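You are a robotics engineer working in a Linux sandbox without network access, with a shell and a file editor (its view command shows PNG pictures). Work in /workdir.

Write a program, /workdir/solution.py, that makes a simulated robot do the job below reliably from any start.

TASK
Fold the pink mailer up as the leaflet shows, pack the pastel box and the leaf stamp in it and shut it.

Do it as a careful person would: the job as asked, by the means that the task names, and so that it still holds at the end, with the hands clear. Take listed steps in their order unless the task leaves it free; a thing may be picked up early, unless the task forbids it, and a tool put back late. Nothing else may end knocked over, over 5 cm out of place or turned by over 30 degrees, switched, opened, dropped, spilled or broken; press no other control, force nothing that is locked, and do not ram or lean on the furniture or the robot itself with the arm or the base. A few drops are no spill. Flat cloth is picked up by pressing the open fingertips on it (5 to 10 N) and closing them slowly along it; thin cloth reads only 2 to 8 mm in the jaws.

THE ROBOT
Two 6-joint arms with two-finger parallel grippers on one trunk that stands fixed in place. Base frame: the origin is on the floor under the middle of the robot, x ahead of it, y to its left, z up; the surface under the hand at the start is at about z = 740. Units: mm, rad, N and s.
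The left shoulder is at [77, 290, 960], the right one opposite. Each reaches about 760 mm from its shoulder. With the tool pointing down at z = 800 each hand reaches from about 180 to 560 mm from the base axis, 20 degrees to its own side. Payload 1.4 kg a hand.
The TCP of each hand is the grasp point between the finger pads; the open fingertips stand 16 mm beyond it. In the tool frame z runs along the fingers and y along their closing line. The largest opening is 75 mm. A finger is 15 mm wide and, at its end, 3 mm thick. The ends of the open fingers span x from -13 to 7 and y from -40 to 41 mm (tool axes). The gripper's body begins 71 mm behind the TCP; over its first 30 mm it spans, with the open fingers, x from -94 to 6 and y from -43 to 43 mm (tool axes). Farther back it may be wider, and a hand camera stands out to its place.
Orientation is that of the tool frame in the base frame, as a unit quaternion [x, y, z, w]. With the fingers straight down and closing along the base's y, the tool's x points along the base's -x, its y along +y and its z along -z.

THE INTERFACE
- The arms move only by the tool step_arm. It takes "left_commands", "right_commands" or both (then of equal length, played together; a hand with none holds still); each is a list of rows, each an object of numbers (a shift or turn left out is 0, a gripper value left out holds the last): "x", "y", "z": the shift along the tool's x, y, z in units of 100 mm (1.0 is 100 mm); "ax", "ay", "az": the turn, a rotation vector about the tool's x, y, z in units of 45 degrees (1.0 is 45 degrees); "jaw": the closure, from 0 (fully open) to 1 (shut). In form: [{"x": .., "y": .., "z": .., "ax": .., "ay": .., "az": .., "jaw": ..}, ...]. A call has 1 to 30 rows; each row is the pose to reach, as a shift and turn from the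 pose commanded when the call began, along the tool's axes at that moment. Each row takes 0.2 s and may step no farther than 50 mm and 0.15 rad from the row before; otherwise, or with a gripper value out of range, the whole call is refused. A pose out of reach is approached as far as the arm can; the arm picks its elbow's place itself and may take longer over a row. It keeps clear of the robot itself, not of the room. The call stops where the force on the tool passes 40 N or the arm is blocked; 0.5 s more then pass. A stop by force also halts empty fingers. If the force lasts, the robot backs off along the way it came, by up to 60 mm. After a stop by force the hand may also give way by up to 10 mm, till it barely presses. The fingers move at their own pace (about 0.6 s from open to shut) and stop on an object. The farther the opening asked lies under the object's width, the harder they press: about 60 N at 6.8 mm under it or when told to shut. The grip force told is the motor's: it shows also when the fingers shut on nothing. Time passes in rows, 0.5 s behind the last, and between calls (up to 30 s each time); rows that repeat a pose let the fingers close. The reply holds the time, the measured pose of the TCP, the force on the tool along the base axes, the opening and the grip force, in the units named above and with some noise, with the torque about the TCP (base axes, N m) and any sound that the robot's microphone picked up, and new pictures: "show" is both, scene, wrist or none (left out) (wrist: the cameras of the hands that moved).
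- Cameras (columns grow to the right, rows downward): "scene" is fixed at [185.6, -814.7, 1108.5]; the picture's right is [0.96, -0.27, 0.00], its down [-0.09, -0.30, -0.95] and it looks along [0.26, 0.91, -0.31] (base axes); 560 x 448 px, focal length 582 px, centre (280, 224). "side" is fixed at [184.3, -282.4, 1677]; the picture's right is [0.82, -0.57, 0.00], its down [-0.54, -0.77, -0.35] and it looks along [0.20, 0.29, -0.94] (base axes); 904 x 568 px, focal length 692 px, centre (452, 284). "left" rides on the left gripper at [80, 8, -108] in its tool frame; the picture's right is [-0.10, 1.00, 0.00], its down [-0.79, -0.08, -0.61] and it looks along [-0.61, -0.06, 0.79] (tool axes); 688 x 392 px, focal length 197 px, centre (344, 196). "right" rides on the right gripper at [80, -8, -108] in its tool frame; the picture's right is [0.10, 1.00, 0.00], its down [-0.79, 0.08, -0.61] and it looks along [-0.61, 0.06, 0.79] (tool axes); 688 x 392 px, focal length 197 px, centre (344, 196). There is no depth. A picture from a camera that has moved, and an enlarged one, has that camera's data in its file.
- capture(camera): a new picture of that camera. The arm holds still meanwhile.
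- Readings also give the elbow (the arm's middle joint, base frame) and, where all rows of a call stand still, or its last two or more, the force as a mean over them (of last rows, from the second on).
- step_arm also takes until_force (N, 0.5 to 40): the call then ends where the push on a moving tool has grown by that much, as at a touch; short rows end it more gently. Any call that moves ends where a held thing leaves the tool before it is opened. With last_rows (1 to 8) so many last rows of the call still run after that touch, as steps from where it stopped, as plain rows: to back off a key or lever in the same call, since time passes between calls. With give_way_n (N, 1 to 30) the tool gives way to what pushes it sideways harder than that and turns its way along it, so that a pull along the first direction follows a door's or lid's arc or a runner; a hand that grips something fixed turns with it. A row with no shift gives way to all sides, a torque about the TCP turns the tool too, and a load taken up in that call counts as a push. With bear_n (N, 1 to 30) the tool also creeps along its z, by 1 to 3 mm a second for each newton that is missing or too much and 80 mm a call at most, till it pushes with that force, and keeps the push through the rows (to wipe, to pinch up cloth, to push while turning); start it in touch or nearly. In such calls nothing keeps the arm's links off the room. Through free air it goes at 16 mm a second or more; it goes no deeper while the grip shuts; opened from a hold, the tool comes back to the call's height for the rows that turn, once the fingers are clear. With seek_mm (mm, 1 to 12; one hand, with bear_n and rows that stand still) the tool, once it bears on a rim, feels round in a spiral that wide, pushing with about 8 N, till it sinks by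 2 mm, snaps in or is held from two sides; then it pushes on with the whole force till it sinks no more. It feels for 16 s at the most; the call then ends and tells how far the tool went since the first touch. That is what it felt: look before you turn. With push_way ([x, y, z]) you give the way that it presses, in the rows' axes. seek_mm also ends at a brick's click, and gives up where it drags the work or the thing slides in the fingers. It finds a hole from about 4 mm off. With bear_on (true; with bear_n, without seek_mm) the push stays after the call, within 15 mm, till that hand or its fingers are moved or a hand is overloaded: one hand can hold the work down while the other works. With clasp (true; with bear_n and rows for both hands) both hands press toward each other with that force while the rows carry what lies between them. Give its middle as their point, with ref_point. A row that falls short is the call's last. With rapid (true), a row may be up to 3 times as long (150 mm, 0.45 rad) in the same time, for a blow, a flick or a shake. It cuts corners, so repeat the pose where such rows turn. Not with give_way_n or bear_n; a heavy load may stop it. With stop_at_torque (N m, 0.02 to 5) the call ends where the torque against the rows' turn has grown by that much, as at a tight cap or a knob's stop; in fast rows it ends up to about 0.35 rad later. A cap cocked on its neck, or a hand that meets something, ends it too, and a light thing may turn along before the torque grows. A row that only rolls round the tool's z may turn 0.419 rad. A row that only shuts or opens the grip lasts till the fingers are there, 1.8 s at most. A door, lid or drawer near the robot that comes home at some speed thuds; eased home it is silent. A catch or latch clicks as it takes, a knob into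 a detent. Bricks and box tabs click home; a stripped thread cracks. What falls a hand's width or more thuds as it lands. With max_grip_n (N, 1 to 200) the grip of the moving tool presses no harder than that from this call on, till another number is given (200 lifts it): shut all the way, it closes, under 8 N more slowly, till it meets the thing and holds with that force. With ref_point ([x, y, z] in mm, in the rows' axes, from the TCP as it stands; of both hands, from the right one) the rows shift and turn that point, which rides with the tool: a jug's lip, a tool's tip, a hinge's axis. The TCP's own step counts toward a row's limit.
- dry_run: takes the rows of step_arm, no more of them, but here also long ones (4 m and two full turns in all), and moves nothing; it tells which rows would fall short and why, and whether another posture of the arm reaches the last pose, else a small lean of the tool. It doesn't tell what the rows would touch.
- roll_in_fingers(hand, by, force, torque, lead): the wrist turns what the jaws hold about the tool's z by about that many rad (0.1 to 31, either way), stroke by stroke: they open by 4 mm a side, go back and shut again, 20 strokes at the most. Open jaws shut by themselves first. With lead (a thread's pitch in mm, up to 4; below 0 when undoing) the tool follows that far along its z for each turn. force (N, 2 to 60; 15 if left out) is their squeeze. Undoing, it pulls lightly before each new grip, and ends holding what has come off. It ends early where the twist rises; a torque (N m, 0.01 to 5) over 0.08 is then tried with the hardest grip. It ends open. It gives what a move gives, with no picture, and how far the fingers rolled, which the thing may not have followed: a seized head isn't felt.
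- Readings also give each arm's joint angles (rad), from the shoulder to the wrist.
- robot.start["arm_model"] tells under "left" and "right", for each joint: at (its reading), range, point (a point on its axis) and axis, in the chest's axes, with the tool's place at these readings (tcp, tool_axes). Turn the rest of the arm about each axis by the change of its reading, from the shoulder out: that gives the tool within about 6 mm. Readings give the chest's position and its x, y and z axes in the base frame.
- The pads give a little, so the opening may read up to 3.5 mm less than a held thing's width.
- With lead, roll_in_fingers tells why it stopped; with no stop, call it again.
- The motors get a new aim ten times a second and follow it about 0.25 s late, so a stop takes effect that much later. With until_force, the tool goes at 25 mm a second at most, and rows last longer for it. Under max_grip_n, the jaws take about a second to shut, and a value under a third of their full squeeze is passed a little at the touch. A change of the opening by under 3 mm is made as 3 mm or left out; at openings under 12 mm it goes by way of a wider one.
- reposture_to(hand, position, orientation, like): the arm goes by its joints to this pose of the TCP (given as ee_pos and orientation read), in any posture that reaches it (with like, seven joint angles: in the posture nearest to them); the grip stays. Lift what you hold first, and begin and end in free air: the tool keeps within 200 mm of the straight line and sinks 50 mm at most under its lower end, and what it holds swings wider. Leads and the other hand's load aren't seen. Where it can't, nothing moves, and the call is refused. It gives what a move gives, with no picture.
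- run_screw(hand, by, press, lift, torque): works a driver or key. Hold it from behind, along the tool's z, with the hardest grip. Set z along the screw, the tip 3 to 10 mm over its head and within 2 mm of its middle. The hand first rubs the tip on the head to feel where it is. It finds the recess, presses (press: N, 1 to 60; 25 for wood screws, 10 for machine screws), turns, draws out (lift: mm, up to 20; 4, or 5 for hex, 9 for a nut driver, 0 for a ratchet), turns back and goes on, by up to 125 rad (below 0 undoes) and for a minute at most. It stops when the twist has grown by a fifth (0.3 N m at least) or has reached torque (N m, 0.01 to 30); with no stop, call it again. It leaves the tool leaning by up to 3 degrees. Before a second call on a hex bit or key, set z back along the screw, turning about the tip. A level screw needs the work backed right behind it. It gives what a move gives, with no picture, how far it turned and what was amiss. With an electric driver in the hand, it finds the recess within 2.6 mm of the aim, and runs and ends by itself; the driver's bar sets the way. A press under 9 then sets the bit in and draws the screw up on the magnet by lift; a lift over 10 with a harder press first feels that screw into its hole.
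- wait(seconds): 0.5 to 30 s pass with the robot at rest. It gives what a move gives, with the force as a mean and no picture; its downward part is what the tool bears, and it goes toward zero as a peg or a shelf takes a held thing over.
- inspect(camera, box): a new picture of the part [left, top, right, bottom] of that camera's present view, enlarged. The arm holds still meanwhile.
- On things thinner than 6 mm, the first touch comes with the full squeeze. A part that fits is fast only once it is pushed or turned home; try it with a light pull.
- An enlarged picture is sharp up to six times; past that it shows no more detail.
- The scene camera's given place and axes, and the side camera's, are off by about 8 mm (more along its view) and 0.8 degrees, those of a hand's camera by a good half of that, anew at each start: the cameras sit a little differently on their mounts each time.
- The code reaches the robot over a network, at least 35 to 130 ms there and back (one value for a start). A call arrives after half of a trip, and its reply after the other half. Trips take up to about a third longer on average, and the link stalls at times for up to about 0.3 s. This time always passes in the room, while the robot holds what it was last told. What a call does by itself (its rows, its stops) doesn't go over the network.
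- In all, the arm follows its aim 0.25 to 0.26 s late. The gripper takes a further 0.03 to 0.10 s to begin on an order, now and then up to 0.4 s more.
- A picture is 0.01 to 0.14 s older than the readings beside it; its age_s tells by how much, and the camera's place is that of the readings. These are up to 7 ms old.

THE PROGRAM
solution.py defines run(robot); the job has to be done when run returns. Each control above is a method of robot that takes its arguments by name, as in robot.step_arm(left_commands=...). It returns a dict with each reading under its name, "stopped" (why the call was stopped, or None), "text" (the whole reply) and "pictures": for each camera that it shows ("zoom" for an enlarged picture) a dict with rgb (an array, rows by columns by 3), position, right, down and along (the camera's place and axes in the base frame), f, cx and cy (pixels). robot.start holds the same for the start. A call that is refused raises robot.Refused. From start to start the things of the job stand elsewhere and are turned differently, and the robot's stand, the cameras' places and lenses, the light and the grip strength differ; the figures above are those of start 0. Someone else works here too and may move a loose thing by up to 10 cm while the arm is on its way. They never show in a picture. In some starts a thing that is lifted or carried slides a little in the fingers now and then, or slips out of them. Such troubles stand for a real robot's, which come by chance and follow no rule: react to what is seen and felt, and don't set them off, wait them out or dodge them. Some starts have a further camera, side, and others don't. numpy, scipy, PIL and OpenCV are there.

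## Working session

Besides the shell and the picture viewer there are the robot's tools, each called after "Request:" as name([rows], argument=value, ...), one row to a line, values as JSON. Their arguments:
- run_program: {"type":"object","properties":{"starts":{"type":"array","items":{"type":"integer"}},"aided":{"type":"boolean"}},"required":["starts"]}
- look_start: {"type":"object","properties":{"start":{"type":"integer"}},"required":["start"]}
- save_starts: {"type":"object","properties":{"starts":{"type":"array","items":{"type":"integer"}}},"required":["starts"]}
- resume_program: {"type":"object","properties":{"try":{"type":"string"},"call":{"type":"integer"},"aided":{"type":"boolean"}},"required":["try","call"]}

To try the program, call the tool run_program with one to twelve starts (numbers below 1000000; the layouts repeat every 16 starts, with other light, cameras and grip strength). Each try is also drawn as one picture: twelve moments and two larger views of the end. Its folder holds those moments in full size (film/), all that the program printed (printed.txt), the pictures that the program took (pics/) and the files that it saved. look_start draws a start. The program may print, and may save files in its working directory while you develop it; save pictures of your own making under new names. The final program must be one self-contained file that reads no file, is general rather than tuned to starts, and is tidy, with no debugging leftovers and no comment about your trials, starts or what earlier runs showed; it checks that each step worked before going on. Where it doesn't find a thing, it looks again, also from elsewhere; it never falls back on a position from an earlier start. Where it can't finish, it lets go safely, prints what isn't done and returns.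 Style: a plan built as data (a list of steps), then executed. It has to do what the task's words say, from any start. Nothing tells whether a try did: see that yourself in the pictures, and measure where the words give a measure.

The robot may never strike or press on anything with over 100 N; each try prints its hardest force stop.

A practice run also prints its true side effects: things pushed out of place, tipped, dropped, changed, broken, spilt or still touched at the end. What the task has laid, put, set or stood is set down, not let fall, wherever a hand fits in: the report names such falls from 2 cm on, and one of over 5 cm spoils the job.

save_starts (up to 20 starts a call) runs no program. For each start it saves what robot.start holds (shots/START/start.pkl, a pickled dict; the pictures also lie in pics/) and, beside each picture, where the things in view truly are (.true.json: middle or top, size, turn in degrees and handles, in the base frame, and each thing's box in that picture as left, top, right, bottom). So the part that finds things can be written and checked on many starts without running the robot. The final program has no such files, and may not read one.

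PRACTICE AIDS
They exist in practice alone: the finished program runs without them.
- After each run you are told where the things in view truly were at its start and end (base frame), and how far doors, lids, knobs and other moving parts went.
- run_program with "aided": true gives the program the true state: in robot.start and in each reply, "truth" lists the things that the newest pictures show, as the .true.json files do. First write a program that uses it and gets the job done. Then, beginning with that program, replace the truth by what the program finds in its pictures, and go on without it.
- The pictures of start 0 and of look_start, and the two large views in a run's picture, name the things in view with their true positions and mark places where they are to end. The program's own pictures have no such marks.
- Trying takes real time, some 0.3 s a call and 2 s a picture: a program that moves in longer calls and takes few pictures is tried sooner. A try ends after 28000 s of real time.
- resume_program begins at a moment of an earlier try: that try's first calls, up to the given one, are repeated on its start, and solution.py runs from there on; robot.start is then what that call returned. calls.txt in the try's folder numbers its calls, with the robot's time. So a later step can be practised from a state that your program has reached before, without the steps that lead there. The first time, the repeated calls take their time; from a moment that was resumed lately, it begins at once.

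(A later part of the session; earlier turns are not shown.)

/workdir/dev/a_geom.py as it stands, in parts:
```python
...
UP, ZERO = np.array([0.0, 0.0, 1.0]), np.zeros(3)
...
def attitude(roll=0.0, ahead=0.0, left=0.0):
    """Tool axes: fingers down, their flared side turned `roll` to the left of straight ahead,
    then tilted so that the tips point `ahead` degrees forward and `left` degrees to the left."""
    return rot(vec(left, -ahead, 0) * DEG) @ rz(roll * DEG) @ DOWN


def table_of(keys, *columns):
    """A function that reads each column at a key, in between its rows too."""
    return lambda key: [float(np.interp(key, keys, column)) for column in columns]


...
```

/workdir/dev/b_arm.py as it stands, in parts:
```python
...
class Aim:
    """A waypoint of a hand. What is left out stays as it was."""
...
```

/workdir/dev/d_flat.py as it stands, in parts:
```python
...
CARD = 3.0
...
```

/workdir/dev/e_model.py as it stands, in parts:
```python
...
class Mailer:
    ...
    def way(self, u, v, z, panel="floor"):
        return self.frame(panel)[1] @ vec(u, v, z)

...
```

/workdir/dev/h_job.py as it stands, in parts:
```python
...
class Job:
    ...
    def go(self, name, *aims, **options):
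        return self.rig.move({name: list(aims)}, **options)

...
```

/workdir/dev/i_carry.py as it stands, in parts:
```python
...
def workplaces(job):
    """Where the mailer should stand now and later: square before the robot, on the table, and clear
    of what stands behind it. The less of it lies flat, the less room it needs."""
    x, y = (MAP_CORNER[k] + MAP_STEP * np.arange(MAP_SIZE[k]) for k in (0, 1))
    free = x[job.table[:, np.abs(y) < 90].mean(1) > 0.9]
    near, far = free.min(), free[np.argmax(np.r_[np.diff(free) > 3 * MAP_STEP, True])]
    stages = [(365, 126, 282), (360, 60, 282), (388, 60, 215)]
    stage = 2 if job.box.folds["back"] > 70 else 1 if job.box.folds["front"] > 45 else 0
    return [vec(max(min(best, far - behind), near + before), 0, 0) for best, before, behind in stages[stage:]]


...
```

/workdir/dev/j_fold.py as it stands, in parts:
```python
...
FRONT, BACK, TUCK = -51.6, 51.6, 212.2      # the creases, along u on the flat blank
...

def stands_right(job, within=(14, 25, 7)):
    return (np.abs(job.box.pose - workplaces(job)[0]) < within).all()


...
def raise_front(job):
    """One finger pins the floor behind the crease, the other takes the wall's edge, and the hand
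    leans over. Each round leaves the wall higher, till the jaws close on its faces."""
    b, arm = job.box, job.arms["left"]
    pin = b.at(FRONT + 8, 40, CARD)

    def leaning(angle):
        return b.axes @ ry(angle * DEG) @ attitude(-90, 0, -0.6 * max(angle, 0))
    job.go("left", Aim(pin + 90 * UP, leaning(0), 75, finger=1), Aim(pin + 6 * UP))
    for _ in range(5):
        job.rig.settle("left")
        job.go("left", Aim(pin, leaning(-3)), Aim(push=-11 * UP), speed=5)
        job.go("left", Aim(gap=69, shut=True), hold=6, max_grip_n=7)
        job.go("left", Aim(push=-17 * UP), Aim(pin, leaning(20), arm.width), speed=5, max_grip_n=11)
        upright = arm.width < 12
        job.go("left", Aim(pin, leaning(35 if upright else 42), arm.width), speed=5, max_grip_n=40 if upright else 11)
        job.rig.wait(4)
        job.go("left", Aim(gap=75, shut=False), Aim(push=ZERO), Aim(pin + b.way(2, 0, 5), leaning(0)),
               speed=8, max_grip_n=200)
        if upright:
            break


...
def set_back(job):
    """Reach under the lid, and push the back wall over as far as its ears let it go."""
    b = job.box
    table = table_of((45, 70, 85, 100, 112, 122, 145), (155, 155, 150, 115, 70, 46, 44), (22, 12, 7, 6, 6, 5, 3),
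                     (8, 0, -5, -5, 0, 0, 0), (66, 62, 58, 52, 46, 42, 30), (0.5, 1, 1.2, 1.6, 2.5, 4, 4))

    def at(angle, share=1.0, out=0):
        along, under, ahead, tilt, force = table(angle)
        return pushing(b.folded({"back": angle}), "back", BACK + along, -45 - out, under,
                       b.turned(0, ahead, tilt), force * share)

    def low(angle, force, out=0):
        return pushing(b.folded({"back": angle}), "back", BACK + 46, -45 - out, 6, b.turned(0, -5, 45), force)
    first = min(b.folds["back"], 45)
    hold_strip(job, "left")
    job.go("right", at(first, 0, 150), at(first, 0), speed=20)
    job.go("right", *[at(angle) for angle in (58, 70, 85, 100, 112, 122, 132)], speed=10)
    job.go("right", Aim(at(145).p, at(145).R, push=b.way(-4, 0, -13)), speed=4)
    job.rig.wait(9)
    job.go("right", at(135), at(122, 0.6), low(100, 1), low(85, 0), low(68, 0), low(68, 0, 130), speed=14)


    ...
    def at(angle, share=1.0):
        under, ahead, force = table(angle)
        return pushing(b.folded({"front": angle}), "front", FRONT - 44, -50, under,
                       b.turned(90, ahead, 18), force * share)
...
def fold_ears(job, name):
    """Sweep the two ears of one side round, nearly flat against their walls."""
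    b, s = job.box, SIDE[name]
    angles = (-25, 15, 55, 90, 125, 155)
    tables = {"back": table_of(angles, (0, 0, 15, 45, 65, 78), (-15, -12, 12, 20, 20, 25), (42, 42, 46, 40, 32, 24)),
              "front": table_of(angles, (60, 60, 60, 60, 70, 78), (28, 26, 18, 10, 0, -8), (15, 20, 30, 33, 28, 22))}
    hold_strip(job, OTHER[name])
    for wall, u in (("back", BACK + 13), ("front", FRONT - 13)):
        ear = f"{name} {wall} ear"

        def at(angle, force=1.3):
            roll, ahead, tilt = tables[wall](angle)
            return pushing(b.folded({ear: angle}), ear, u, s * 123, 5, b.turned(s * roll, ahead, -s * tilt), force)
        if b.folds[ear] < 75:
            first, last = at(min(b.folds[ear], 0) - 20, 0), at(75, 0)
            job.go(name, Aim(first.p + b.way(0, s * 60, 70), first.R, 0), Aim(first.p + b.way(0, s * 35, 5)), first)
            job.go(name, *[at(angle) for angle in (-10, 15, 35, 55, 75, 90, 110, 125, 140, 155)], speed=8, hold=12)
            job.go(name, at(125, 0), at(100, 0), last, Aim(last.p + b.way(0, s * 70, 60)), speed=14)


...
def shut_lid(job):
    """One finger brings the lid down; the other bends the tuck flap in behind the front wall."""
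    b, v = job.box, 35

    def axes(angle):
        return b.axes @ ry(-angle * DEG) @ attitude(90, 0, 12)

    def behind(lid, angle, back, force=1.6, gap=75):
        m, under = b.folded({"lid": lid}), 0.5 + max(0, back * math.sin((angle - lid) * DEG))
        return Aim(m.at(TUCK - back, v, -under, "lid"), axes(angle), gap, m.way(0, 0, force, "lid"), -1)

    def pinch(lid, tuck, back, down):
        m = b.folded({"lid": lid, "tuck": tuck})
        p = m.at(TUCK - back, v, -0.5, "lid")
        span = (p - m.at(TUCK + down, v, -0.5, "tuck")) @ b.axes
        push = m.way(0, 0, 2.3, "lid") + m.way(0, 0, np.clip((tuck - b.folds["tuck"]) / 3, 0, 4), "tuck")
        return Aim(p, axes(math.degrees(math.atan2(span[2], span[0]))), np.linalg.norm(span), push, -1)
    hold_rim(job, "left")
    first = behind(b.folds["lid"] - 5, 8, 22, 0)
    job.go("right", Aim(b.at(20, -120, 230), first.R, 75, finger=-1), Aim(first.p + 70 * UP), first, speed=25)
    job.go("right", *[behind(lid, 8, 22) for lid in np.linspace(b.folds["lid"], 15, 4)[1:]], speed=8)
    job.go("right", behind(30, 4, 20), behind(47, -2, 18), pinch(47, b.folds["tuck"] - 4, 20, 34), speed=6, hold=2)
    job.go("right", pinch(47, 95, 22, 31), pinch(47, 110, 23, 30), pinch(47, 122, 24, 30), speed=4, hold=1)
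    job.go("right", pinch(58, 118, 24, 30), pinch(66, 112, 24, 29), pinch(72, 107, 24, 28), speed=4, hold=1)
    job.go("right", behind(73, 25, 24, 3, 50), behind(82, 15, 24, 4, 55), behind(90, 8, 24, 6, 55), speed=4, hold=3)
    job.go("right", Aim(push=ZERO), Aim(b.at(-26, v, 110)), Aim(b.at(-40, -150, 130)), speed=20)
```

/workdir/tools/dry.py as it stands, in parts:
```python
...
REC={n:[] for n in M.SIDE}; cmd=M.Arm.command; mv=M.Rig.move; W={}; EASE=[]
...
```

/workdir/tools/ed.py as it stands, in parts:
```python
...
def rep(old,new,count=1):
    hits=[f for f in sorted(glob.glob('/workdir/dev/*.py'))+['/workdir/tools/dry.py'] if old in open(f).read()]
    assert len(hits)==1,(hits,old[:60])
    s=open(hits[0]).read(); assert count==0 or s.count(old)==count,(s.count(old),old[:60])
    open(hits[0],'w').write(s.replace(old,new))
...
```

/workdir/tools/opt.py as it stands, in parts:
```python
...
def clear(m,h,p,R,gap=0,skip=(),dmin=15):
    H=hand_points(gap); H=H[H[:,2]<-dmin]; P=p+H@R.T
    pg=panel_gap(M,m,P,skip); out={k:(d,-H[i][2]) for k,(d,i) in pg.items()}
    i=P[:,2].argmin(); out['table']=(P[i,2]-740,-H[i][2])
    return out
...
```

```bash
cd /workdir; cat dev/k_plan.py dev/z_dev.py build.py lg tools/ed.py tools/dry.py
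```

```text
# ----------------------------------------------------------------------------------------------
# The plan
# ----------------------------------------------------------------------------------------------
@dataclass
class Step:
    what: str
    do: object              # does it, given the job
    done: object            # tells whether it is done, given the job
    expected: dict = None   # the folds that it should leave
    choices: tuple = ()     # the folds that it may leave instead
    tries: int = 3


def between(hinge, low, high, step=10):
    return [{hinge: angle} for angle in range(low, high + 1, step)]


def folded(least, *hinges):
    return lambda job: all(job.box.folds[hinge] >= least for hinge in hinges)


def reached(what):
    return lambda job: what in job.reached


def ears_step(name):
    ears = [f"{name} {wall} ear" for wall in ("front", "back")]
    return Step(f"fold the {name} ears in", partial(fold_ears, name=name), folded(75, *ears), dict.fromkeys(ears, 87),
                (*[between(ear, -30, 105, 15) for ear in ears], between("front", 70, 90), between("back", 70, 90)))


def side_step(name):
    hinges = [f"{name} {part}" for part in ("outer wall", "wall top", "inner wall")]
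    states = [dict(zip(hinges, angles)) for angles in (
        (0, 0, 0), (7, 0, 0), (14, 1, 1), (25, 5, 5), (45, 5, 5), (45, 20, 10), (45, 40, 10), (45, 40, 35),
        (45, 45, 60), (60, 45, 60), (90, 78, 102), (90, 91, 89))]
    return Step(f"roll the {name} side wall over its ears", partial(fold_side, name=name),
                lambda job: name + " tab" in job.reached and job.box.folds[hinges[0]] > 78, states[-1],
                (states, between("front", 70, 90), between("back", 70, 90)), tries=5)


def wing_step(name):
    return Step(f"fold the {name} wing", partial(fold_wing, name=name), folded(85, name + " wing"),
                {name + " wing": 95}, (between(name + " wing", -15, 105, 15), between("lid", -20, 20)))


ROOM = Step("make room", make_room, has_room)
DRAG = Step("draw the mailer to its workplace", drag_mailer, stands_right, choices=(between("front", 40, 90),))
PLAN = [
    Step("calibrate on the flat mailer", calibrate, lambda job: job.calibrations > 0),
    ROOM,
    Step("square the flat mailer up", slide_blank, partial(stands_right, within=(7, 20, 6)), tries=5),
    Step("calibrate at the workplace", calibrate, lambda job: job.calibrations > 1),
    Step("raise the front wall", raise_front, folded(55, "front"), {"front": 65}, (between("front", 0, 90),)),
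    DRAG,
    Step("raise the back wall", raise_back, folded(33, "back"), {"back": 43},
         (between("back", 0, 60), between("front", 10, 90))),
    Step("set the back wall upright", set_back, folded(78, "back"), {"back": 88},
         (between("back", 30, 100), between("lid", -10, 30),
          *[between(f"{name} back ear", -30, 0) for name in SIDE])),
    DRAG,
    Step("set the front wall upright", set_front, folded(78, "front"), {"front": 86},
         (between("front", 30, 100), between("back", 70, 100), *[between(f"{name} front ear", -20, 0) for name in SIDE])),
    ears_step("right"),
    ears_step("left"),
    Step("square the front and back walls", square_walls, folded(84.5, "front", "back"), {"front": 88, "back": 88},
         (between("front", 70, 90), between("back", 70, 90)), tries=2),
    ROOM,
    side_step("left"),
    side_step("right"),
    *[Step(f"pack the {what}", partial(pack, what=what), reached(what), tries=4) for what in SIZES],
    wing_step("left"),
    wing_step("right"),
    Step("fold the tuck flap", fold_tuck, folded(60, "tuck"), {"tuck": 74, "lid": -24},
         (between("lid", -40, 10), between("tuck", 0, 90, 15))),
    Step("shut the lid", shut_lid, folded(85, "lid"), {"lid": 91, "tuck": 88},
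         (between("lid", -30, 90), between("tuck", 60, 105, 15))),
]


def carry_out(job, step):
    """Do a step, look at the result, and try again while it isn't done."""
    for _ in range(step.tries):
        if step.done(job):
            return
        try:
            step.do(job)
        except Trouble as trouble:
            print(f"{step.what}: {trouble}")
            job.recover()
        if job.table is not None:
            job.look(step.expected, step.choices)
    if not step.done(job):
        raise Trouble(f"could not {step.what}")


def run(robot):
    job = Job(robot)
    for k, step in enumerate(PLAN):
        try:
            carry_out(job, step)
        except Trouble as trouble:
            print(f"Stopped, as {trouble}. Not done: " + "; ".join(later.what for later in PLAN[k:]) + ".")
            with suppress(Trouble):
                job.recover()
                job.park()
            return
    print("The mailer is folded, packed and shut.")


# ======== development harness ========
import pickle, time, os, sys, traceback, base64, zlib, io
from PIL import Image
np.set_printoptions(precision=1, suppress=True, linewidth=220)
LOG = open("log.txt", "w")
class D: n=0; truth={}; seen={}; job=None; k=0; off=None; last=None; things={}; pics=[]
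def log(*w): print(f'[{D.n}]', *[round(x, 2) if isinstance(x, float) else x for x in w], file=LOG, flush=True)
def ints(x): return ','.join(f'{v:.0f}' for v in x).replace('-0','0')
def short(n): return {'front':'F','back':'B','lid':'L','tuck':'T'}.get(n) or n[0]+{'front ear':'fe','back ear':'be','outer wall':'o','wall top':'t','inner wall':'i','wing':'w'}[n.split(' ',1)[1]]
def absorb(r):
    for t in r.get('truth') or []:
        n=t['name']
        if 'now' in t and n.startswith('pink mailer '): D.truth[n[12:].replace('lid wing','wing').replace(' flap','').replace('front wall','front').replace('back wall','back')]=t['now']
        elif n=='pink mailer': D.truth['M']=vec(*t['centre'][:2],(t['yaw']+180)%180-90,t['tilt'])
        elif n in SIZES: D.truth[n]=vec(*t['centre'],t['yaw']%180,t.get('tilt',0))
def changes():
    out=[]
    for k,v in D.truth.items():
        if isinstance(v,np.ndarray):
            if np.abs(v-D.seen.get(k,0)).max()>1.5: out.insert(0,k[0].upper()+ints(v)); D.seen[k]=v
        elif abs(v-D.seen.get(k,0))>1.5: out.append(f'{short(k)}={v:.0f}'); D.seen[k]=v
    return ' '.join(out)
_call=Rig.call
def call(self, control, **a):
    D.n+=1
    try: r=_call(self,control,**a)
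    except Trouble as e: log('REFUSED',e); raise
    absorb(r)
    odd=[l for l in r.get('text','').split('\n') if not l.startswith(('t:','left_','right_','chest','truth')) and 'joints allow' not in l]
    if odd and control in ('step_arm','reposture_to','wait'): log('TEXT',' / '.join(odd)[:400])
    return r
Rig.call=call
_move=Rig.move
def move(self,paths,*a,**k):
    f=sys._getframe(1)
    if f.f_code.co_name=='go': f=f.f_back
    try: return _move(self,paths,*a,**k)
    finally:
        b=D.job.box or Mailer((0,0,0)); w=[]
        for n in paths:
            a=self.arms[n]; p,R=a.tip(); w+=['|',n[0].upper(),ints(b.local(p+R[:,1]*a.aim.finger*a.width/2)),'m',ints(self.miss(n)@b.axes),'f',ints(a.felt()@b.axes)]+([f'w{a.width:.1f}'] if a.width>0.5 else [])
        c=changes()
        if c or f.f_code.co_name not in ('park','survey','stand_aside'): log(' ',f.f_code.co_name,f.f_lineno-f.f_code.co_firstlineno,c,*w)
Rig.move=move
def plain(p):
    b=io.BytesIO(); Image.fromarray(p.rgb).save(b,'PNG')
    return dict(png=b.getvalue(),position=p.p,right=p.R[:,0],down=p.R[:,1],along=p.R[:,2],f=p.f,cx=p.c[0]+.5,cy=p.c[1]+.5,camera=p.camera,cast=D.job.casts[p.camera])
_fit=fit_mailer
def fit_mailer(pictures,box,choices,reach):
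    t=time.time(); r=_fit(pictures,box,choices,reach); T=D.truth
    pickle.dump(dict(pics=[plain(p) for p in pictures],box=(box.pose,box.folds),choices=choices,reach=reach,truth=dict(T),got=r and (r.pose,r.folds)),open(f'look_{D.n:03d}.pkl','wb'))
    if r is None: log('LOOK failed',reach); return r
    if 'M' in T: log('LOOK',ints(r.pose),'err',np.round(r.pose-T['M'][:3],1),*[f'{short(k)}={T[k]:.0f}{v-T[k]:+.0f}' for k,v in r.folds.items() if k in T and (abs(v-T[k])>3 or any(k in c[0] for c in choices))],f'{time.time()-t:.0f}s')
    else: log('LOOK',ints(r.pose),*[f'{short(k)}={v:.0f}' for k,v in r.folds.items() if any(k in c[0] for c in choices)])
    return r
_find=find_thing
def find_thing(name,pictures,z=TABLE,near=None,reach=0.0):
    r=_find(name,pictures,z,near,reach); T=D.truth.get(name)
    pickle.dump(dict(pics=[plain(p) for p in pictures],name=name,z=z,near=near,reach=reach,truth=T,got=r and r.pose),open(f'find_{D.n:03d}{name[0]}.pkl','wb'))
    log('FIND',name,r and ints(r.pose),*(['err',np.round(r.pose[:2]-T[:2],1),round((r.pose[2]-T[3]+90)%180-90,1)] if r and T is not None else []))
    return r
_arms=fit_arms
def fit_arms(arms,pose,views,rays,touches):
    r=_arms(arms,pose,views,rays,touches); log('CAL',r[0],'rays',len(rays),'views',len(views),'misfit',np.percentile(r[1],[50,85,100])); return r
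def save(job,tag):
    d=dict(job.__dict__); d['rig']={k:v for k,v in job.rig.__dict__.items() if k not in ('robot','reply','arms')}
    d['arms']={n:dict(a.__dict__,aim=astuple(a.aim)) for n,a in job.arms.items()}
    d['box']=job.box and (job.box.pose,job.box.folds); d['things']={n:t and (t.pose,t.z) for n,t in job.things.items()}
    pickle.dump((d,D.n,D.k,D.truth),open(f'st_{D.n:03d}_{tag}.pkl','wb'))
def load(robot,blob):
    d,D.n,D.k,D.truth=pickle.loads(zlib.decompress(base64.b64decode(blob)))
    job=Job.__new__(Job); job.__dict__.update(d); job.rig=Rig.__new__(Rig); job.rig.__dict__.update(d['rig']); job.rig.robot=robot
    job.arms=job.rig.arms={n:Arm(n) for n in SIDE}
    for n,a in d['arms'].items(): job.arms[n].__dict__.update(a,aim=Aim(*a['aim']))
    job.box=d['box'] and Mailer(*d['box']); job.things={n:t and Thing(n,*t) for n,t in d['things'].items()}
    return job
def wrapped(step):
    def do(job):
        save(job,f'k{D.k}'); log('STEP',D.k,step.what)
        try: step.do(job)
        except Trouble as e: log('TROUBLE',e); raise
    return Step(**(step.__dict__|{'do':do}))
def snap(job,tag,camera='scene',half=170,at=(0,0,50)):
    if camera=='scene' and job.scene:
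        P=job.picture('scene'); c=job.box.at(*at); x,y=P.project(c); q=half*P.f/np.linalg.norm(c-P.p); H,W=P.light.shape
        im=job.rig.call('inspect',camera='scene',box=[int(max(0,x-q)),int(max(0,y-q*H/W)),int(min(W,x+q)),int(min(H,y+q*H/W))])['pictures']['zoom']['rgb']
    else: im=job.picture(camera).rgb
    Image.fromarray(im).save(f's{D.n:03d}_{tag}.jpg',quality=92)
def run(robot):
    job=D.job=load(robot,RESUME) if RESUME else Job(robot)
    absorb(robot.start); changes(); t0=time.time()
    try:
        for D.k in range(D.k,min(STOP+1,len(PLAN))): carry_out(job,wrapped(PLAN[D.k]))
        D.k+=1; save(job,f'k{D.k}'); log('END ok',f'{time.time()-t0:.0f}s')
    except Trouble as e:
        log('END FAILED',D.k,e)
        with suppress(Trouble): job.recover(); job.park()
    except Exception: log('END CRASH',traceback.format_exc()[-900:])
    log('FINAL',*[f'{short(k)}={v:.0f}' if not isinstance(v,np.ndarray) else k[0].upper()+ints(v) for k,v in D.truth.items()])
#!/usr/bin/env python3
"""build.py final | build.py STOP [state.pkl|-] [extra.py]"""
import sys,glob,base64,zlib
src=''.join(open(f).read() for f in sorted(glob.glob('/workdir/dev/[a-y]_*.py')))
if sys.argv[1]!='final':
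    blob=repr(base64.b64encode(zlib.compress(open(sys.argv[2],'rb').read())).decode()) if len(sys.argv)>2 and sys.argv[2]!='-' else 'None'
    src+=open('/workdir/dev/z_dev.py').read()+f'\nSTOP={sys.argv[1]}\nRESUME={blob}\n'+(open(sys.argv[3]).read() if len(sys.argv)>3 else '')
open('/workdir/solution.py','w').write(src)
compile(src,'s','exec')
#!/bin/bash
# lg [grep pattern] [run prefix]
p=${2:-$(ls runs | sort | tail -1 | cut -c1-3)}
for d in runs/${p}*; do echo "== $d"; grep -E "${1:-.}" $d/log.txt | cut -c1-220 | sed -E 's/\[ +/[/g; s/  +/ /g'; done
import glob
def rep(old,new,count=1):
    hits=[f for f in sorted(glob.glob('/workdir/dev/*.py'))+['/workdir/tools/dry.py'] if old in open(f).read()]
    assert len(hits)==1,(hits,old[:60])
    s=open(hits[0]).read(); assert count==0 or s.count(old)==count,(s.count(old),old[:60])
    open(hits[0],'w').write(s.replace(old,new))
def cut(start,end,new):
    hits=[f for f in sorted(glob.glob('/workdir/dev/*.py')) if start in open(f).read()]
    assert len(hits)==1,(hits,start)
    s=open(hits[0]).read(); i=s.index(start); j=s.index(end,i+1) if end else len(s)
    open(hits[0],'w').write(s[:i]+new+s[j:])
"""dry.py steps(comma) : kinematic check of plan steps over mailer poses; prints the worst clearances per op line"""
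import os,sys,glob,types,numpy as np
sys.path.append('/workdir/tools'); from shape import *
from scipy.spatial import cKDTree
src=''.join(open(f).read() for f in sorted(glob.glob('/workdir/dev/[a-y]_*.py')))
M=types.ModuleType('sol'); sys.modules['sol']=M; exec(src,M.__dict__)
class Mock:
    Refused=KeyError
    def reply(s,**k):
        r=dict(stopped=None,text='')
        for n,a in s.job.arms.items():
            r[n+'_joint angles']=np.insert(a.wanted+a.way*M.PLAY,2,0); r[n+'_gripper_width']=a.aim.gap; r[n+'_ft_force']=-a.aim.push
        return r
    step_arm=reposture_to=wait=reply
def make(pose,folds):
    m=Mock(); job=M.Job.__new__(M.Job); m.job=job; g=job.rig=M.Rig.__new__(M.Rig); g.robot=m; g.clicks=0
    job.arms=g.arms={n:M.Arm(n) for n in M.SIDE}; job.box=M.Mailer(pose,folds); job.reached=set(); job.way_back={}; job.things={}
    for n,a in job.arms.items():
        s=a.side; a.aim=M.Aim(M.vec(max(pose[0],340)-25,pose[1]+s*200,870),M.attitude(0,8,-s*25),0.,M.ZERO,0,False); a.wanted=a.joints_for(a.aim.p,a.aim.R); a.sent=a.lead()[:2]
    g.take(m.reply()); return job
REC={n:[] for n in M.SIDE}; cmd=M.Arm.command; mv=M.Rig.move; W={}; EASE=[]
def command(a,aim):
    r=cmd(a,aim); q=M.inverse(a.side,*r[:2]); e=a.eased(aim); EASE.append((np.linalg.norm(M.rotvec(e.R@aim.R.T))/M.DEG,a.name[0]+str(a.margins(aim.middle(),aim.R).argmin()))); REC[a.name].append((e,a.wanted,a.wanted+M.strain(a.side,a.wanted,M.TCP_TO_TIP+M.vec(0,aim.finger*aim.gap/2,0),aim.push))); return r
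M.Arm.command=command
def geo(n,aim,q):
    H=hand_points(aim.gap); return H,aim.middle()+H@aim.R.T,*arm_balls(M,M.SIDE[n],q)
def move(g,paths,*a,**k):
    f=sys._getframe(1)
    if f.f_code.co_name=='go': f=f.f_back
    tag=f'{CUR[0]} {f.f_code.co_name}:{f.f_lineno-f.f_code.co_firstlineno}'; w=W.setdefault(tag,{})
    def low(key,v,info=''):
        if v<w.get(key,(1e9,))[0]: w[key]=(v,info,tuple(CUR[1]))
    for n in REC: REC[n].clear()
    try: r=mv(g,paths,*a,**k)
    except M.Trouble as e: low('room',-1,'fail'); raise
    N=max(map(len,REC.values())); low('ease',-max(EASE)[0],max(EASE)[1]); EASE.clear()
    for i in sorted(set(range(0,N,2))|{N-1}):
        G={}
        for n in REC:
            aim,q,qs=REC[n][i] if REC[n] else (g.arms[n].aim,g.arms[n].wanted,0); G[n]=H,P,C,R=geo(n,aim,q)
            if REC[n]:
                low('beam',min(beam(P).min(),(beam(C)-R)[:3].min())); low('table',min(P[H[:,2]<-25,2].min()-740,(C[:,2]-R).min()-740))
                for key,x in (('room',q),('cmd',qs)):
                    mg=np.minimum(x-M.JOINT_LOW,M.JOINT_HIGH-x); mg[2]=min(mg[2],x[2]-.4); low(key,mg.min(),n[0]+str(mg.argmin()+1))
                far=CUR[1][0]+CUR[2]; low('leaf',((far+(P[:,2]-740)*0.5-P[:,0])*0.9).min())
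                if f.f_code.co_name in ('park','hold_floor','hold_strip','grip_front','hold_rim','carry','pack','roll_strip','seat_wall','press_wall','square_walls','set_front'):
                    b=CUR[3] if f.f_code.co_name=='park' else JOB[0].box; keep=('lid','tuck','left wing','right wing') if f.f_code.co_name!='park' else list(M.PANELS)
                    skip=[k for k in M.PANELS if k not in keep]
                    for p,(d,k) in panel_gap(M,b,P[H[:,2]<-10],skip).items(): low('card',d,n[0]+' '+p)
                    for p,(d,k) in panel_gap(M,b,C[:3],skip).items(): low('wristcard',d-50,n[0]+' '+p)
        (_,P,C,R),(_,P2,C2,R2)=G.values(); t,t2=cKDTree(P),cKDTree(P2)
        low('hands',min(t.query(P2)[0].min(),(t.query(C2)[0]-R2).min(),(t2.query(C)[0]-R).min(),(np.linalg.norm(C[:,None]-C2,axis=-1)-R[:,None]-R2).min()))
    return r
M.Rig.move=move
LIM=dict(room=0.0,cmd=-0.03,beam=12,table=8,hands=15,leaf=12,card=1,wristcard=5,ease=-5)
M.workplaces=lambda job: [job.box.pose+(10,0,0)]
folds={}; want=[int(k) for k in sys.argv[1].split(',')]
for k,step in enumerate(M.PLAN):
    after=folds|(step.expected or {})
    if k in want:
        xs=eval(sys.argv[2]) if len(sys.argv)>2 else (318,445) if k<6 else (315,380) if k<9 else (372,404)
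        for x in xs:
            for y,t in ((25,7),(-25,7),(25,-7),(-25,-7)):
                job=make((x,y,t),folds); JOB=[job]; CUR=(k,(x,y,t),275 if k<9 else 200,M.Mailer((x,y,t),after))
                try: step.do(job); job.park()
                except M.Trouble as e: pass
    folds=after
for tag,w in W.items():
    bad=[f"{k}={v:.2f} {i}{p}" if k in('room','cmd') else f"{k}={v:.0f} {i}{p}" for k,(v,i,p) in w.items() if v<LIM[k]]
    if bad: print(tag,'; '.join(bad).replace(', ',','))
```

```bash
cd /workdir; cat > /tmp/e.py <<'E'
import sys; sys.path.append('/workdir/tools')
from ed import *
rep("stages = [(365, 126, 282), (360, 60, 282), (388, 60, 215)]","stages = [(365, 126, 282), (352, 60, 282), (378, 60, 215)]")
rep("within=(14, 25, 7)","within=(10, 15, 5)")
rep("""table_of(angles, (0, 0, 15, 45, 65, 78), (-15, -12, 12, 20, 20, 25), (42, 42, 46, 40, 32, 24))""",
    """table_of(angles, (10, 10, 15, 45, 65, 78), (-8, -6, 12, 20, 20, 25), (42, 42, 46, 40, 32, 24))""")
rep("""job.go(name, Aim(first.p + b.way(0, s * 60, 70), first.R, 0), Aim(first.p + b.way(0, s * 35, 5)), first)""",
    """job.go(name, Aim(first.p + b.way(-15, s * 65, 50), first.R, 0), Aim(first.p + b.way(0, s * 35, 5)), first)""")
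rep("""job.go("right", at(first, 0, 150), at(first, 0), speed=20)""","""job.go("right", at(first, 0, 125), at(first, 0), speed=20)""")
rep("""attitude(-90, 0, -0.6 * max(angle, 0))""","""attitude(-90, 0, -0.8 * max(angle, 0))""")
rep("""pin = b.at(FRONT + 8, 40, CARD)""","""pin = b.at(FRONT + 8, 48, CARD)""")
rep("""Aim(b.at(20, -120, 230), first.R, 75, finger=-1), Aim(first.p + 70 * UP), first""","""Aim(first.p + b.way(-40, -160, 50), first.R, 75, finger=-1), Aim(first.p + 45 * UP), first""")
rep("(318,445) if k<6 else (315,380) if k<9 else (372,404)","(318,445) if k<6 else (315,362) if k<9 else (368,388)")
rep("((25,7),(-25,7),(25,-7),(-25,-7))","((15,5),(-15,5),(15,-5),(-15,-5))")
rep("    for n in REC: REC[n].clear()\n","    for n in REC: REC[n].clear()\n    EASE.clear()\n")
E
python3 /tmp/e.py; (python3 tools/dry.py 4,5,6,7,9,10,11 > /tmp/d1 &  python3 tools/dry.py 12,14,15,18,19,20,21 > /tmp/d2; wait); cat /tmp/d1 /tmp/d2 | cut -c1-230
```

```text
6 raise_back:16 ease=-6 l14(315,15,5)
6 park:12 ease=-13 l16(315,15,5); beam=11 (315,15,5)
6 let_go:4 ease=-6 l14(315,15,5)
7 set_back:15 ease=-10 r12(362,-15,5)
10 fold_ears:15 ease=-5 r13(368,15,-5)
11 fold_ears:15 ease=-5 l13(368,15,5)
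12 square_walls:11 card=-1 l left wing(368,15,-5)
14 roll_strip:21 card=-1 r lid(368,15,-5)
14 seat_wall:5 card=-1 r lid(368,15,5)
14 seat_wall:8 card=-1 r lid(368,-15,5); hands=4 (368,15,5)
14 seat_wall:9 hands=3 (368,15,5)
14 seat_wall:10 card=-1 r lid(368,-15,5); hands=7 (368,15,5)
14 seat_wall:11 card=-1 r lid(368,15,5)
15 roll_strip:21 card=-1 l lid(368,-15,5)
15 seat_wall:5 card=-1 l lid(368,15,-5)
15 seat_wall:8 card=-1 l lid(368,15,-5); hands=4 (368,-15,-5)
15 seat_wall:9 hands=3 (368,-15,-5)
15 seat_wall:10 card=-1 l lid(368,15,-5); hands=7 (368,-15,-5)
15 seat_wall:11 card=-1 l lid(368,15,-5)
```

```bash
cd /workdir; ./build.py 21
```

```text
(no output)
```

Request:
run_program(starts=[0,3], aided=true)

```text
start 0: the program ran to its end; ended at 733 s after 320 calls; force stops 0; side effects: none; picture: runs/065_start0/film.png
truly, at the start (base frame, mm): pink mailer middle [389.0, -2.0, 741.0], turned -70.0 degrees; pastel box middle [403.0, 214.0, 749.0], turned 124.0 degrees; pink mailer inside top [392.0, 0.0, 743.0], turned -70.0 degrees; leaf stamp middle [378.0, -318.0, 749.0], turned -18.0 degrees; pink mailer right front ear middle [350.0, -130.0, 741.0], turned to -0.0 degrees (shut 90.0, open 0.0); pink mailer right wall top middle [441.0, -145.0, 741.0], turned to -0.0 degrees (shut 90.0, open 0.0); pink mailer right outer wall middle [430.0, -113.0, 741.0], turned to -0.0 degrees (shut 90.0, open 0.0); pink mailer right inner wall middle [453.0, -176.0, 741.0], turned to -0.0 degrees (shut 90.0, open 0.0); pink mailer left wall top middle [336.0, 142.0, 741.0], turned to 0.0 degrees (shut 90.0, open 0.0); pink mailer left outer wall middle [348.0, 110.0, 741.0], turned to -0.0 degrees (shut 90.0, open 0.0); pink mailer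 left inner wall middle [325.0, 173.0, 741.0], turned to 0.0 degrees (shut 90.0, open 0.0); pink mailer left front ear middle [276.0, 72.0, 741.0], turned to -0.0 degrees (shut 90.0, open 0.0); pink mailer front wall middle [312.0, -30.0, 741.0], turned to 0.0 degrees (shut 90.0, open 0.0); pink mailer right back ear middle [501.0, -75.0, 741.0], turned to 0.0 degrees (shut 90.0, open 0.0); pink mailer left back ear middle [427.0, 127.0, 741.0], turned to 0.0 degrees (shut 90.0, open 0.0); pink mailer back wall middle [466.0, 27.0, 741.0], turned to -0.0 degrees (shut 90.0, open 0.0)
truly, at the end (base frame, mm): pink mailer middle [387.0, 9.0, 742.0], turned -95.0 degrees; pastel box middle [480.0, 256.0, 749.0], turned 91.0 degrees; pink mailer inside top [391.0, 9.0, 743.0], turned -95.0 degrees; leaf stamp middle [376.0, -355.0, 749.0], turned 1.0 degrees; pink mailer right lid wing middle [434.0, -95.0, 852.0], turned to 0.3 degrees (shut 90.0, open 0.0); pink mailer right inner wall middle [371.0, -176.0, 742.0], turned to 0.0 degrees (shut 90.0, open 0.0); pink mailer left lid wing middle [450.0, 103.0, 852.0], turned to 0.9 degrees (shut 90.0, open 0.0); pink mailer left inner wall middle [402.0, 194.0, 742.0], turned to -0.1 degrees (shut 90.0, open 0.0); pink mailer right wall top middle [374.0, -143.0, 742.0], turned to 1.3 degrees (shut 90.0, open 0.0); pink mailer left wall top middle [399.0, 161.0, 742.0], turned to 1.0 degrees (shut 90.0, open 0.0); pink mailer left front ear middle [364.0, 97.0, 771.0], turned to 88.0 degrees (shut 90.0, open 0.0); pink mailer right front ear middle [350.0, -74.0, 771.0], turned to 87.5 degrees (shut 90.0, open 0.0); pink mailer right outer wall middle [377.0, -110.0, 742.0], turned to -0.0 degrees (shut 90.0, open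 0.0); pink mailer left outer wall middle [397.0, 127.0, 742.0], turned to 0.1 degrees (shut 90.0, open 0.0); pink mailer right back ear middle [410.0, -80.0, 772.0], turned to 85.7 degrees (shut 90.0, open 0.0); pink mailer left back ear middle [424.0, 93.0, 771.0], turned to 84.6 degrees (shut 90.0, open 0.0)
truly, parts that move: pink mailer right front ear turns from 90 (shut) to 0 (open) degrees: -0 at the start, -27.8 to 156.9 on the way, 87.5 at the end; pink mailer right wall top turns from 90 (shut) to 0 (open) degrees: -0 at the start, -0.1 to 1.6 on the way, 1.3 at the end; pink mailer right outer wall turns from 90 (shut) to 0 (open) degrees: -0 at the start, -0.2 to 1.4 on the way, -0 at the end; pink mailer right inner wall turns from 90 (shut) to 0 (open) degrees: -0 at the start, -0.2 to -0 on the way, 0 at the end; pink mailer left wall top turns from 90 (shut) to 0 (open) degrees: 0 at the start, 0 to 1.5 on the way, 1 at the end; pink mailer left outer wall turns from 90 (shut) to 0 (open) degrees: -0 at the start, -0.2 to 5.3 on the way, 0.1 at the end; pink mailer left inner wall turns from 90 (shut) to 0 (open) degrees: 0 at the start, -0.1 to 0 on the way, -0.1 at the end; pink mailer left front ear turns from 90 (shut) to 0 (open) degrees: -0 at the start, -27.8 to 157.9 on the way, 88 at the end

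start 3: the program ran to its end; ended at 702 s after 308 calls; force stops 0; side effects: none; picture: runs/065_start3/film.png
truly, at the start (base frame, mm): pink mailer middle [375.0, -65.0, 741.0], turned -95.0 degrees; pastel box middle [371.0, 290.0, 749.0], turned -29.0 degrees; pink mailer inside top [379.0, -66.0, 743.0], turned -95.0 degrees; leaf stamp middle [412.0, -328.0, 749.0], turned -77.0 degrees; pink mailer right wall top middle [363.0, -218.0, 741.0], turned to -0.0 degrees (shut 90.0, open 0.0); pink mailer right outer wall middle [365.0, -184.0, 741.0], turned to -0.0 degrees (shut 90.0, open 0.0); pink mailer right inner wall middle [360.0, -251.0, 741.0], turned to -0.0 degrees (shut 90.0, open 0.0); pink mailer right front ear middle [286.0, -166.0, 741.0], turned to -0.0 degrees (shut 90.0, open 0.0); pink mailer left front ear middle [303.0, 48.0, 741.0], turned to -0.0 degrees (shut 90.0, open 0.0); pink mailer left inner wall middle [389.0, 120.0, 741.0], turned to -0.0 degrees (shut 90.0, open 0.0); pink mailer left wall top middle [387.0, 87.0, 741.0], turned to -0.0 degrees (shut 90.0, open 0.0); pink mailer left outer wall middle [384.0, 53.0, 741.0], turned to -0.0 degrees (shut 90.0, open 0.0); pink mailer right back ear middle [447.0, -179.0, 741.0], turned to 0.0 degrees (shut 90.0, open 0.0); pink mailer front wall middle [293.0, -59.0, 741.0], turned to 0.0 degrees (shut 90.0, open 0.0); pink mailer left back ear middle [463.0, 35.0, 741.0], turned to 0.0 degrees (shut 90.0, open 0.0); pink mailer back wall middle [457.0, -72.0, 741.0], turned to -0.0 degrees (shut 90.0, open 0.0)
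truly, at the end (base frame, mm): pink mailer middle [395.0, 2.0, 742.0], turned -95.0 degrees; pastel box middle [437.0, 358.0, 749.0], turned 0.0 degrees; pink mailer inside top [399.0, 2.0, 743.0], turned -95.0 degrees; leaf stamp middle [410.0, -363.0, 749.0], turned -180.0 degrees; pink mailer right lid wing middle [443.0, -101.0, 852.0], turned to 0.3 degrees (shut 90.0, open 0.0); pink mailer right inner wall middle [380.0, -183.0, 742.0], turned to 0.0 degrees (shut 90.0, open 0.0); pink mailer left lid wing middle [458.0, 97.0, 852.0], turned to 0.3 degrees (shut 90.0, open 0.0); pink mailer left inner wall middle [410.0, 188.0, 742.0], turned to -0.1 degrees (shut 90.0, open 0.0); pink mailer right wall top middle [383.0, -150.0, 742.0], turned to 1.3 degrees (shut 90.0, open 0.0); pink mailer left wall top middle [407.0, 155.0, 742.0], turned to 0.9 degrees (shut 90.0, open 0.0); pink mailer left front ear middle [363.0, 91.0, 776.0], turned to 87.0 degrees (shut 90.0, open 0.0); pink mailer right front ear middle [349.0, -81.0, 776.0], turned to 85.0 degrees (shut 90.0, open 0.0); pink mailer right outer wall middle [386.0, -116.0, 742.0], turned to -0.0 degrees (shut 90.0, open 0.0); pink mailer right back ear middle [418.0, -86.0, 771.0], turned to 86.0 degrees (shut 90.0, open 0.0); pink mailer left outer wall middle [404.0, 121.0, 741.0], turned to 0.0 degrees (shut 90.0, open 0.0); pink mailer left back ear middle [432.0, 87.0, 771.0], turned to 84.5 degrees (shut 90.0, open 0.0)
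truly, parts that move: pink mailer right wall top turns from 90 (shut) to 0 (open) degrees: -0 at the start, -0 to 1.6 on the way, 1.3 at the end; pink mailer right outer wall turns from 90 (shut) to 0 (open) degrees: -0 at the start, -0.2 to 1.6 on the way, -0 at the end; pink mailer right inner wall turns from 90 (shut) to 0 (open) degrees: -0 at the start, -0.1 to -0 on the way, 0 at the end; pink mailer right front ear turns from 90 (shut) to 0 (open) degrees: -0 at the start, -0 to 152.7 on the way, 85 at the end; pink mailer left front ear turns from 90 (shut) to 0 (open) degrees: -0 at the start, -8.1 to 156.1 on the way, 87 at the end; pink mailer left inner wall turns from 90 (shut) to 0 (open) degrees: -0 at the start, -0.1 to -0 on the way, -0.1 at the end; pink mailer left wall top turns from 90 (shut) to 0 (open) degrees: -0 at the start, -0 to 1.6 on the way, 0.9 at the end; pink mailer left outer wall turns from 90 (shut) to 0 (open) degrees: -0 at the start, -0.2 to 5.9 on the way, 0 at the end
```

```bash
cd /workdir; ./lg 'CAL|LOOK|FIND|STEP|TROUB|END|TEXT|FINAL'
```

```text
== runs/065_start0
[0] STEP 0 calibrate on the flat mailer
[44] CAL [393.2 -5.5 19.8] rays 0 views 18 misfit [0.5 0.8 1.7]
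[56] CAL [393. -5.7 19.8] rays 2 views 20 misfit [0.8 1.3 1.9]
[61] LOOK 393,-6,20 err [4. -4.1 -0.2] 1s
[61] FIND pastel box 407,210,123 err [4.5 -3.6] -0.8
[61] FIND leaf stamp 379,-323,-18 err [1.1 -5. ] -0.3
[64] LOOK 393,-6,20 err [4. -4. -0.2] 1s
[64] STEP 1 make room
[66] FIND pastel box 408,212,124 err [5. -2.5] -0.3
[81] FIND pastel box 486,252,90 err [6.3 -4.3] -0.8
[84] FIND leaf stamp 381,-325,162 err [3.4 -6.6] -0.4
[101] FIND leaf stamp 380,-361,1 err [3.6 -5.5] -0.2
[105] LOOK 393,-6,20 err [3.6 -4.1 -0.2] 1s
[105] STEP 2 square the flat mailer up
[115] LOOK 376,-1,8 err [3.1 -4.4 -0.7] 1s
[115] STEP 2 square the flat mailer up
[125] LOOK 371,0,4 err [3.4 -3.9 -0.2] 1s
[125] STEP 3 calibrate at the workplace
[169] CAL [371.9 0.3 3.9] rays 0 views 18 misfit [0.6 0.9 1.6]
[181] CAL [371.8 0.3 3.9] rays 2 views 20 misfit [1. 1.6 1.9]
[186] LOOK 371,0,4 err [3.5 -3.8 -0.1] 1s
[186] FIND pastel box 484,251,91 err [3.7 -4.7] -0.2
[186] FIND leaf stamp 379,-361,1 err [3.1 -6.5] -0.2
[189] LOOK 371,0,4 err [3.5 -3.7 -0.1] 1s
[189] STEP 4 raise the front wall
[221] LOOK 376,8,11 err [3.4 -3.7 0.3] F=73+1 1s
[221] STEP 5 draw the mailer to its workplace
[229] LOOK 361,4,-1 err [4.1 -3.9 -0. ] F=73+1 1s
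[229] STEP 6 raise the back wall
[245] LOOK 362,5,-1 err [3.2 -4.2 0.2] F=70+1 B=42+0 1s
[245] STEP 7 set the back wall upright
[257] LOOK 362,5,-1 err [3.1 -3.2 0.2] B=88+2 L=2-2 lbe=-13-0 rbe=-13+0 1s
[257] STEP 8 draw the mailer to its workplace
[265] LOOK 384,4,-3 err [3.9 -4.5 -0.3] F=76-3 1s
[265] STEP 9 set the front wall upright
[277] LOOK 384,3,-3 err [4.3 -4.1 -0.3] F=88-1 B=82+2 lfe=-12+0 rfe=-12+1 1s
[277] STEP 10 fold the right ears in
[292] LOOK 384,2,-3 err [3. -3.7 -0.4] F=81-1 B=78+1 rfe=88-1 rbe=86+9 1s
[292] STEP 11 fold the left ears in
[307] LOOK 384,3,-3 err [2.7 -4.4 -0.1] F=81+4 B=76-1 lfe=88+0 lbe=85+6 rbe=86+9 1s
[307] STEP 12 square the front and back walls
[320] LOOK 390,5,-5 err [2.8 -4.5 0. ] F=88+1 B=88-0 lbe=85+6 rbe=86+9 1s
[320] END CRASH ~~~~~~~~~^^^^^^^^^^^^^^^^^^^^^^^^
[320] FINAL M387,9,-5,0 P480,256,749,91,0 L376,-355,749,1,0 rfe=88 rt=1 ro=-0 ri=0 lt=1 lo=0 li=-0 lfe=88 F=88 rbe=86 lbe=85 B=88 lw=1 L=1 rw=0 T=0
== runs/065_start3
[0] STEP 0 calibrate on the flat mailer
[44] CAL [373.3 -63.4 -4.4] rays 0 views 18 misfit [0.6 1.1 1.4]
[56] CAL [373.1 -63. -4.4] rays 2 views 20 misfit [0.9 1.7 2.1]
[61] LOOK 372,-63,-4 err [-2.9 1.7 0.7] 1s
[61] FIND pastel box 364,288,133 err [-6.7 -2.3] -18.0
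[61] FIND leaf stamp 410,-326,104 err [-2. 2.3] 1.0
[64] LOOK 372,-63,-4 err [-2.9 1.7 0.6] 1s
[64] STEP 1 make room
[66] FIND pastel box 368,292,151 err [-2.9 2.4] -0.2
[81] FIND pastel box 435,361,0 err [-2.4 2.8] 0.1
[84] FIND leaf stamp 412,-325,102 err [-0.3 2.8] -0.9
[93] FIND leaf stamp 410,-362,0 err [0.2 1.3] 0.1
[97] LOOK 372,-63,-4 err [-3.3 1.9 0.6] 1s
[97] STEP 2 square the flat mailer up
[107] LOOK 373,-13,-2 err [-2.8 1.7 0.5] 1s
[107] STEP 3 calibrate at the workplace
[151] CAL [374.4 -13.3 -1.6] rays 0 views 18 misfit [0.6 1.3 1.6]
[163] CAL [374.2 -13.3 -1.6] rays 2 views 20 misfit [1.1 1.7 2.4]
[168] LOOK 374,-13,-2 err [-2.3 1.7 0.4] 1s
[168] FIND pastel box 434,359,0 err [-3.2 1.2] -0.4
[168] FIND leaf stamp 418,-372,90 err [7.5 -8.8] -89.9
[171] LOOK 374,-13,-2 err [-2.2 1.7 0.4] 1s
[171] STEP 4 raise the front wall
[205] LOOK 379,-6,4 err [-2. 2.3 0.5] F=72+1 1s
[205] STEP 5 draw the mailer to its workplace
[214] LOOK 359,8,-2 err [-2.2 2.1 0.4] F=72+9 1s
[214] STEP 6 raise the back wall
[230] LOOK 361,9,-1 err [-2.8 2.5 -0.3] F=69+1 B=40-0 1s
[230] STEP 7 set the back wall upright
[242] LOOK 362,8,-1 err [-2.4 2.4 0.6] B=87+0 L=1-1 lbe=-13+0 rbe=-13+0 2s
[242] STEP 8 draw the mailer to its workplace
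[250] LOOK 384,2,-2 err [-2.2 2.7 0.1] F=77+8 1s
[250] STEP 10 fold the right ears in
[265] LOOK 383,1,-2 err [-2.7 2. -0.2] F=66+2 B=77+0 rfe=85+2 rbe=86+9 1s
[265] STEP 11 fold the left ears in
[280] LOOK 383,1,-2 err [-3. 2.2 -0. ] F=65+2 B=77-1 lfe=87+18 lbe=85+10 rbe=86+9 1s
[280] STEP 12 square the front and back walls
[293] LOOK 387,3,-3 err [-2.7 2.1 -0.2] F=72+1 B=88-1 lfe=87+18 lbe=84+10 rbe=86+9 1s
[293] STEP 12 square the front and back walls
[306] LOOK 392,4,-4 err [-3.2 2.4 0.5] F=72+1 B=88-1 lfe=87+18 lbe=84+11 rbe=86+10 1s
[306] END FAILED 12 could not square the front and back walls
[308] FINAL M395,2,-5,0 P437,358,749,0,0 L410,-363,749,0,0 rt=1 ro=-0 ri=0 rfe=85 lfe=87 li=-0 lt=1 lo=0 rbe=86 F=72 lbe=84 B=88 rw=0 lw=0 L=0 T=0
```

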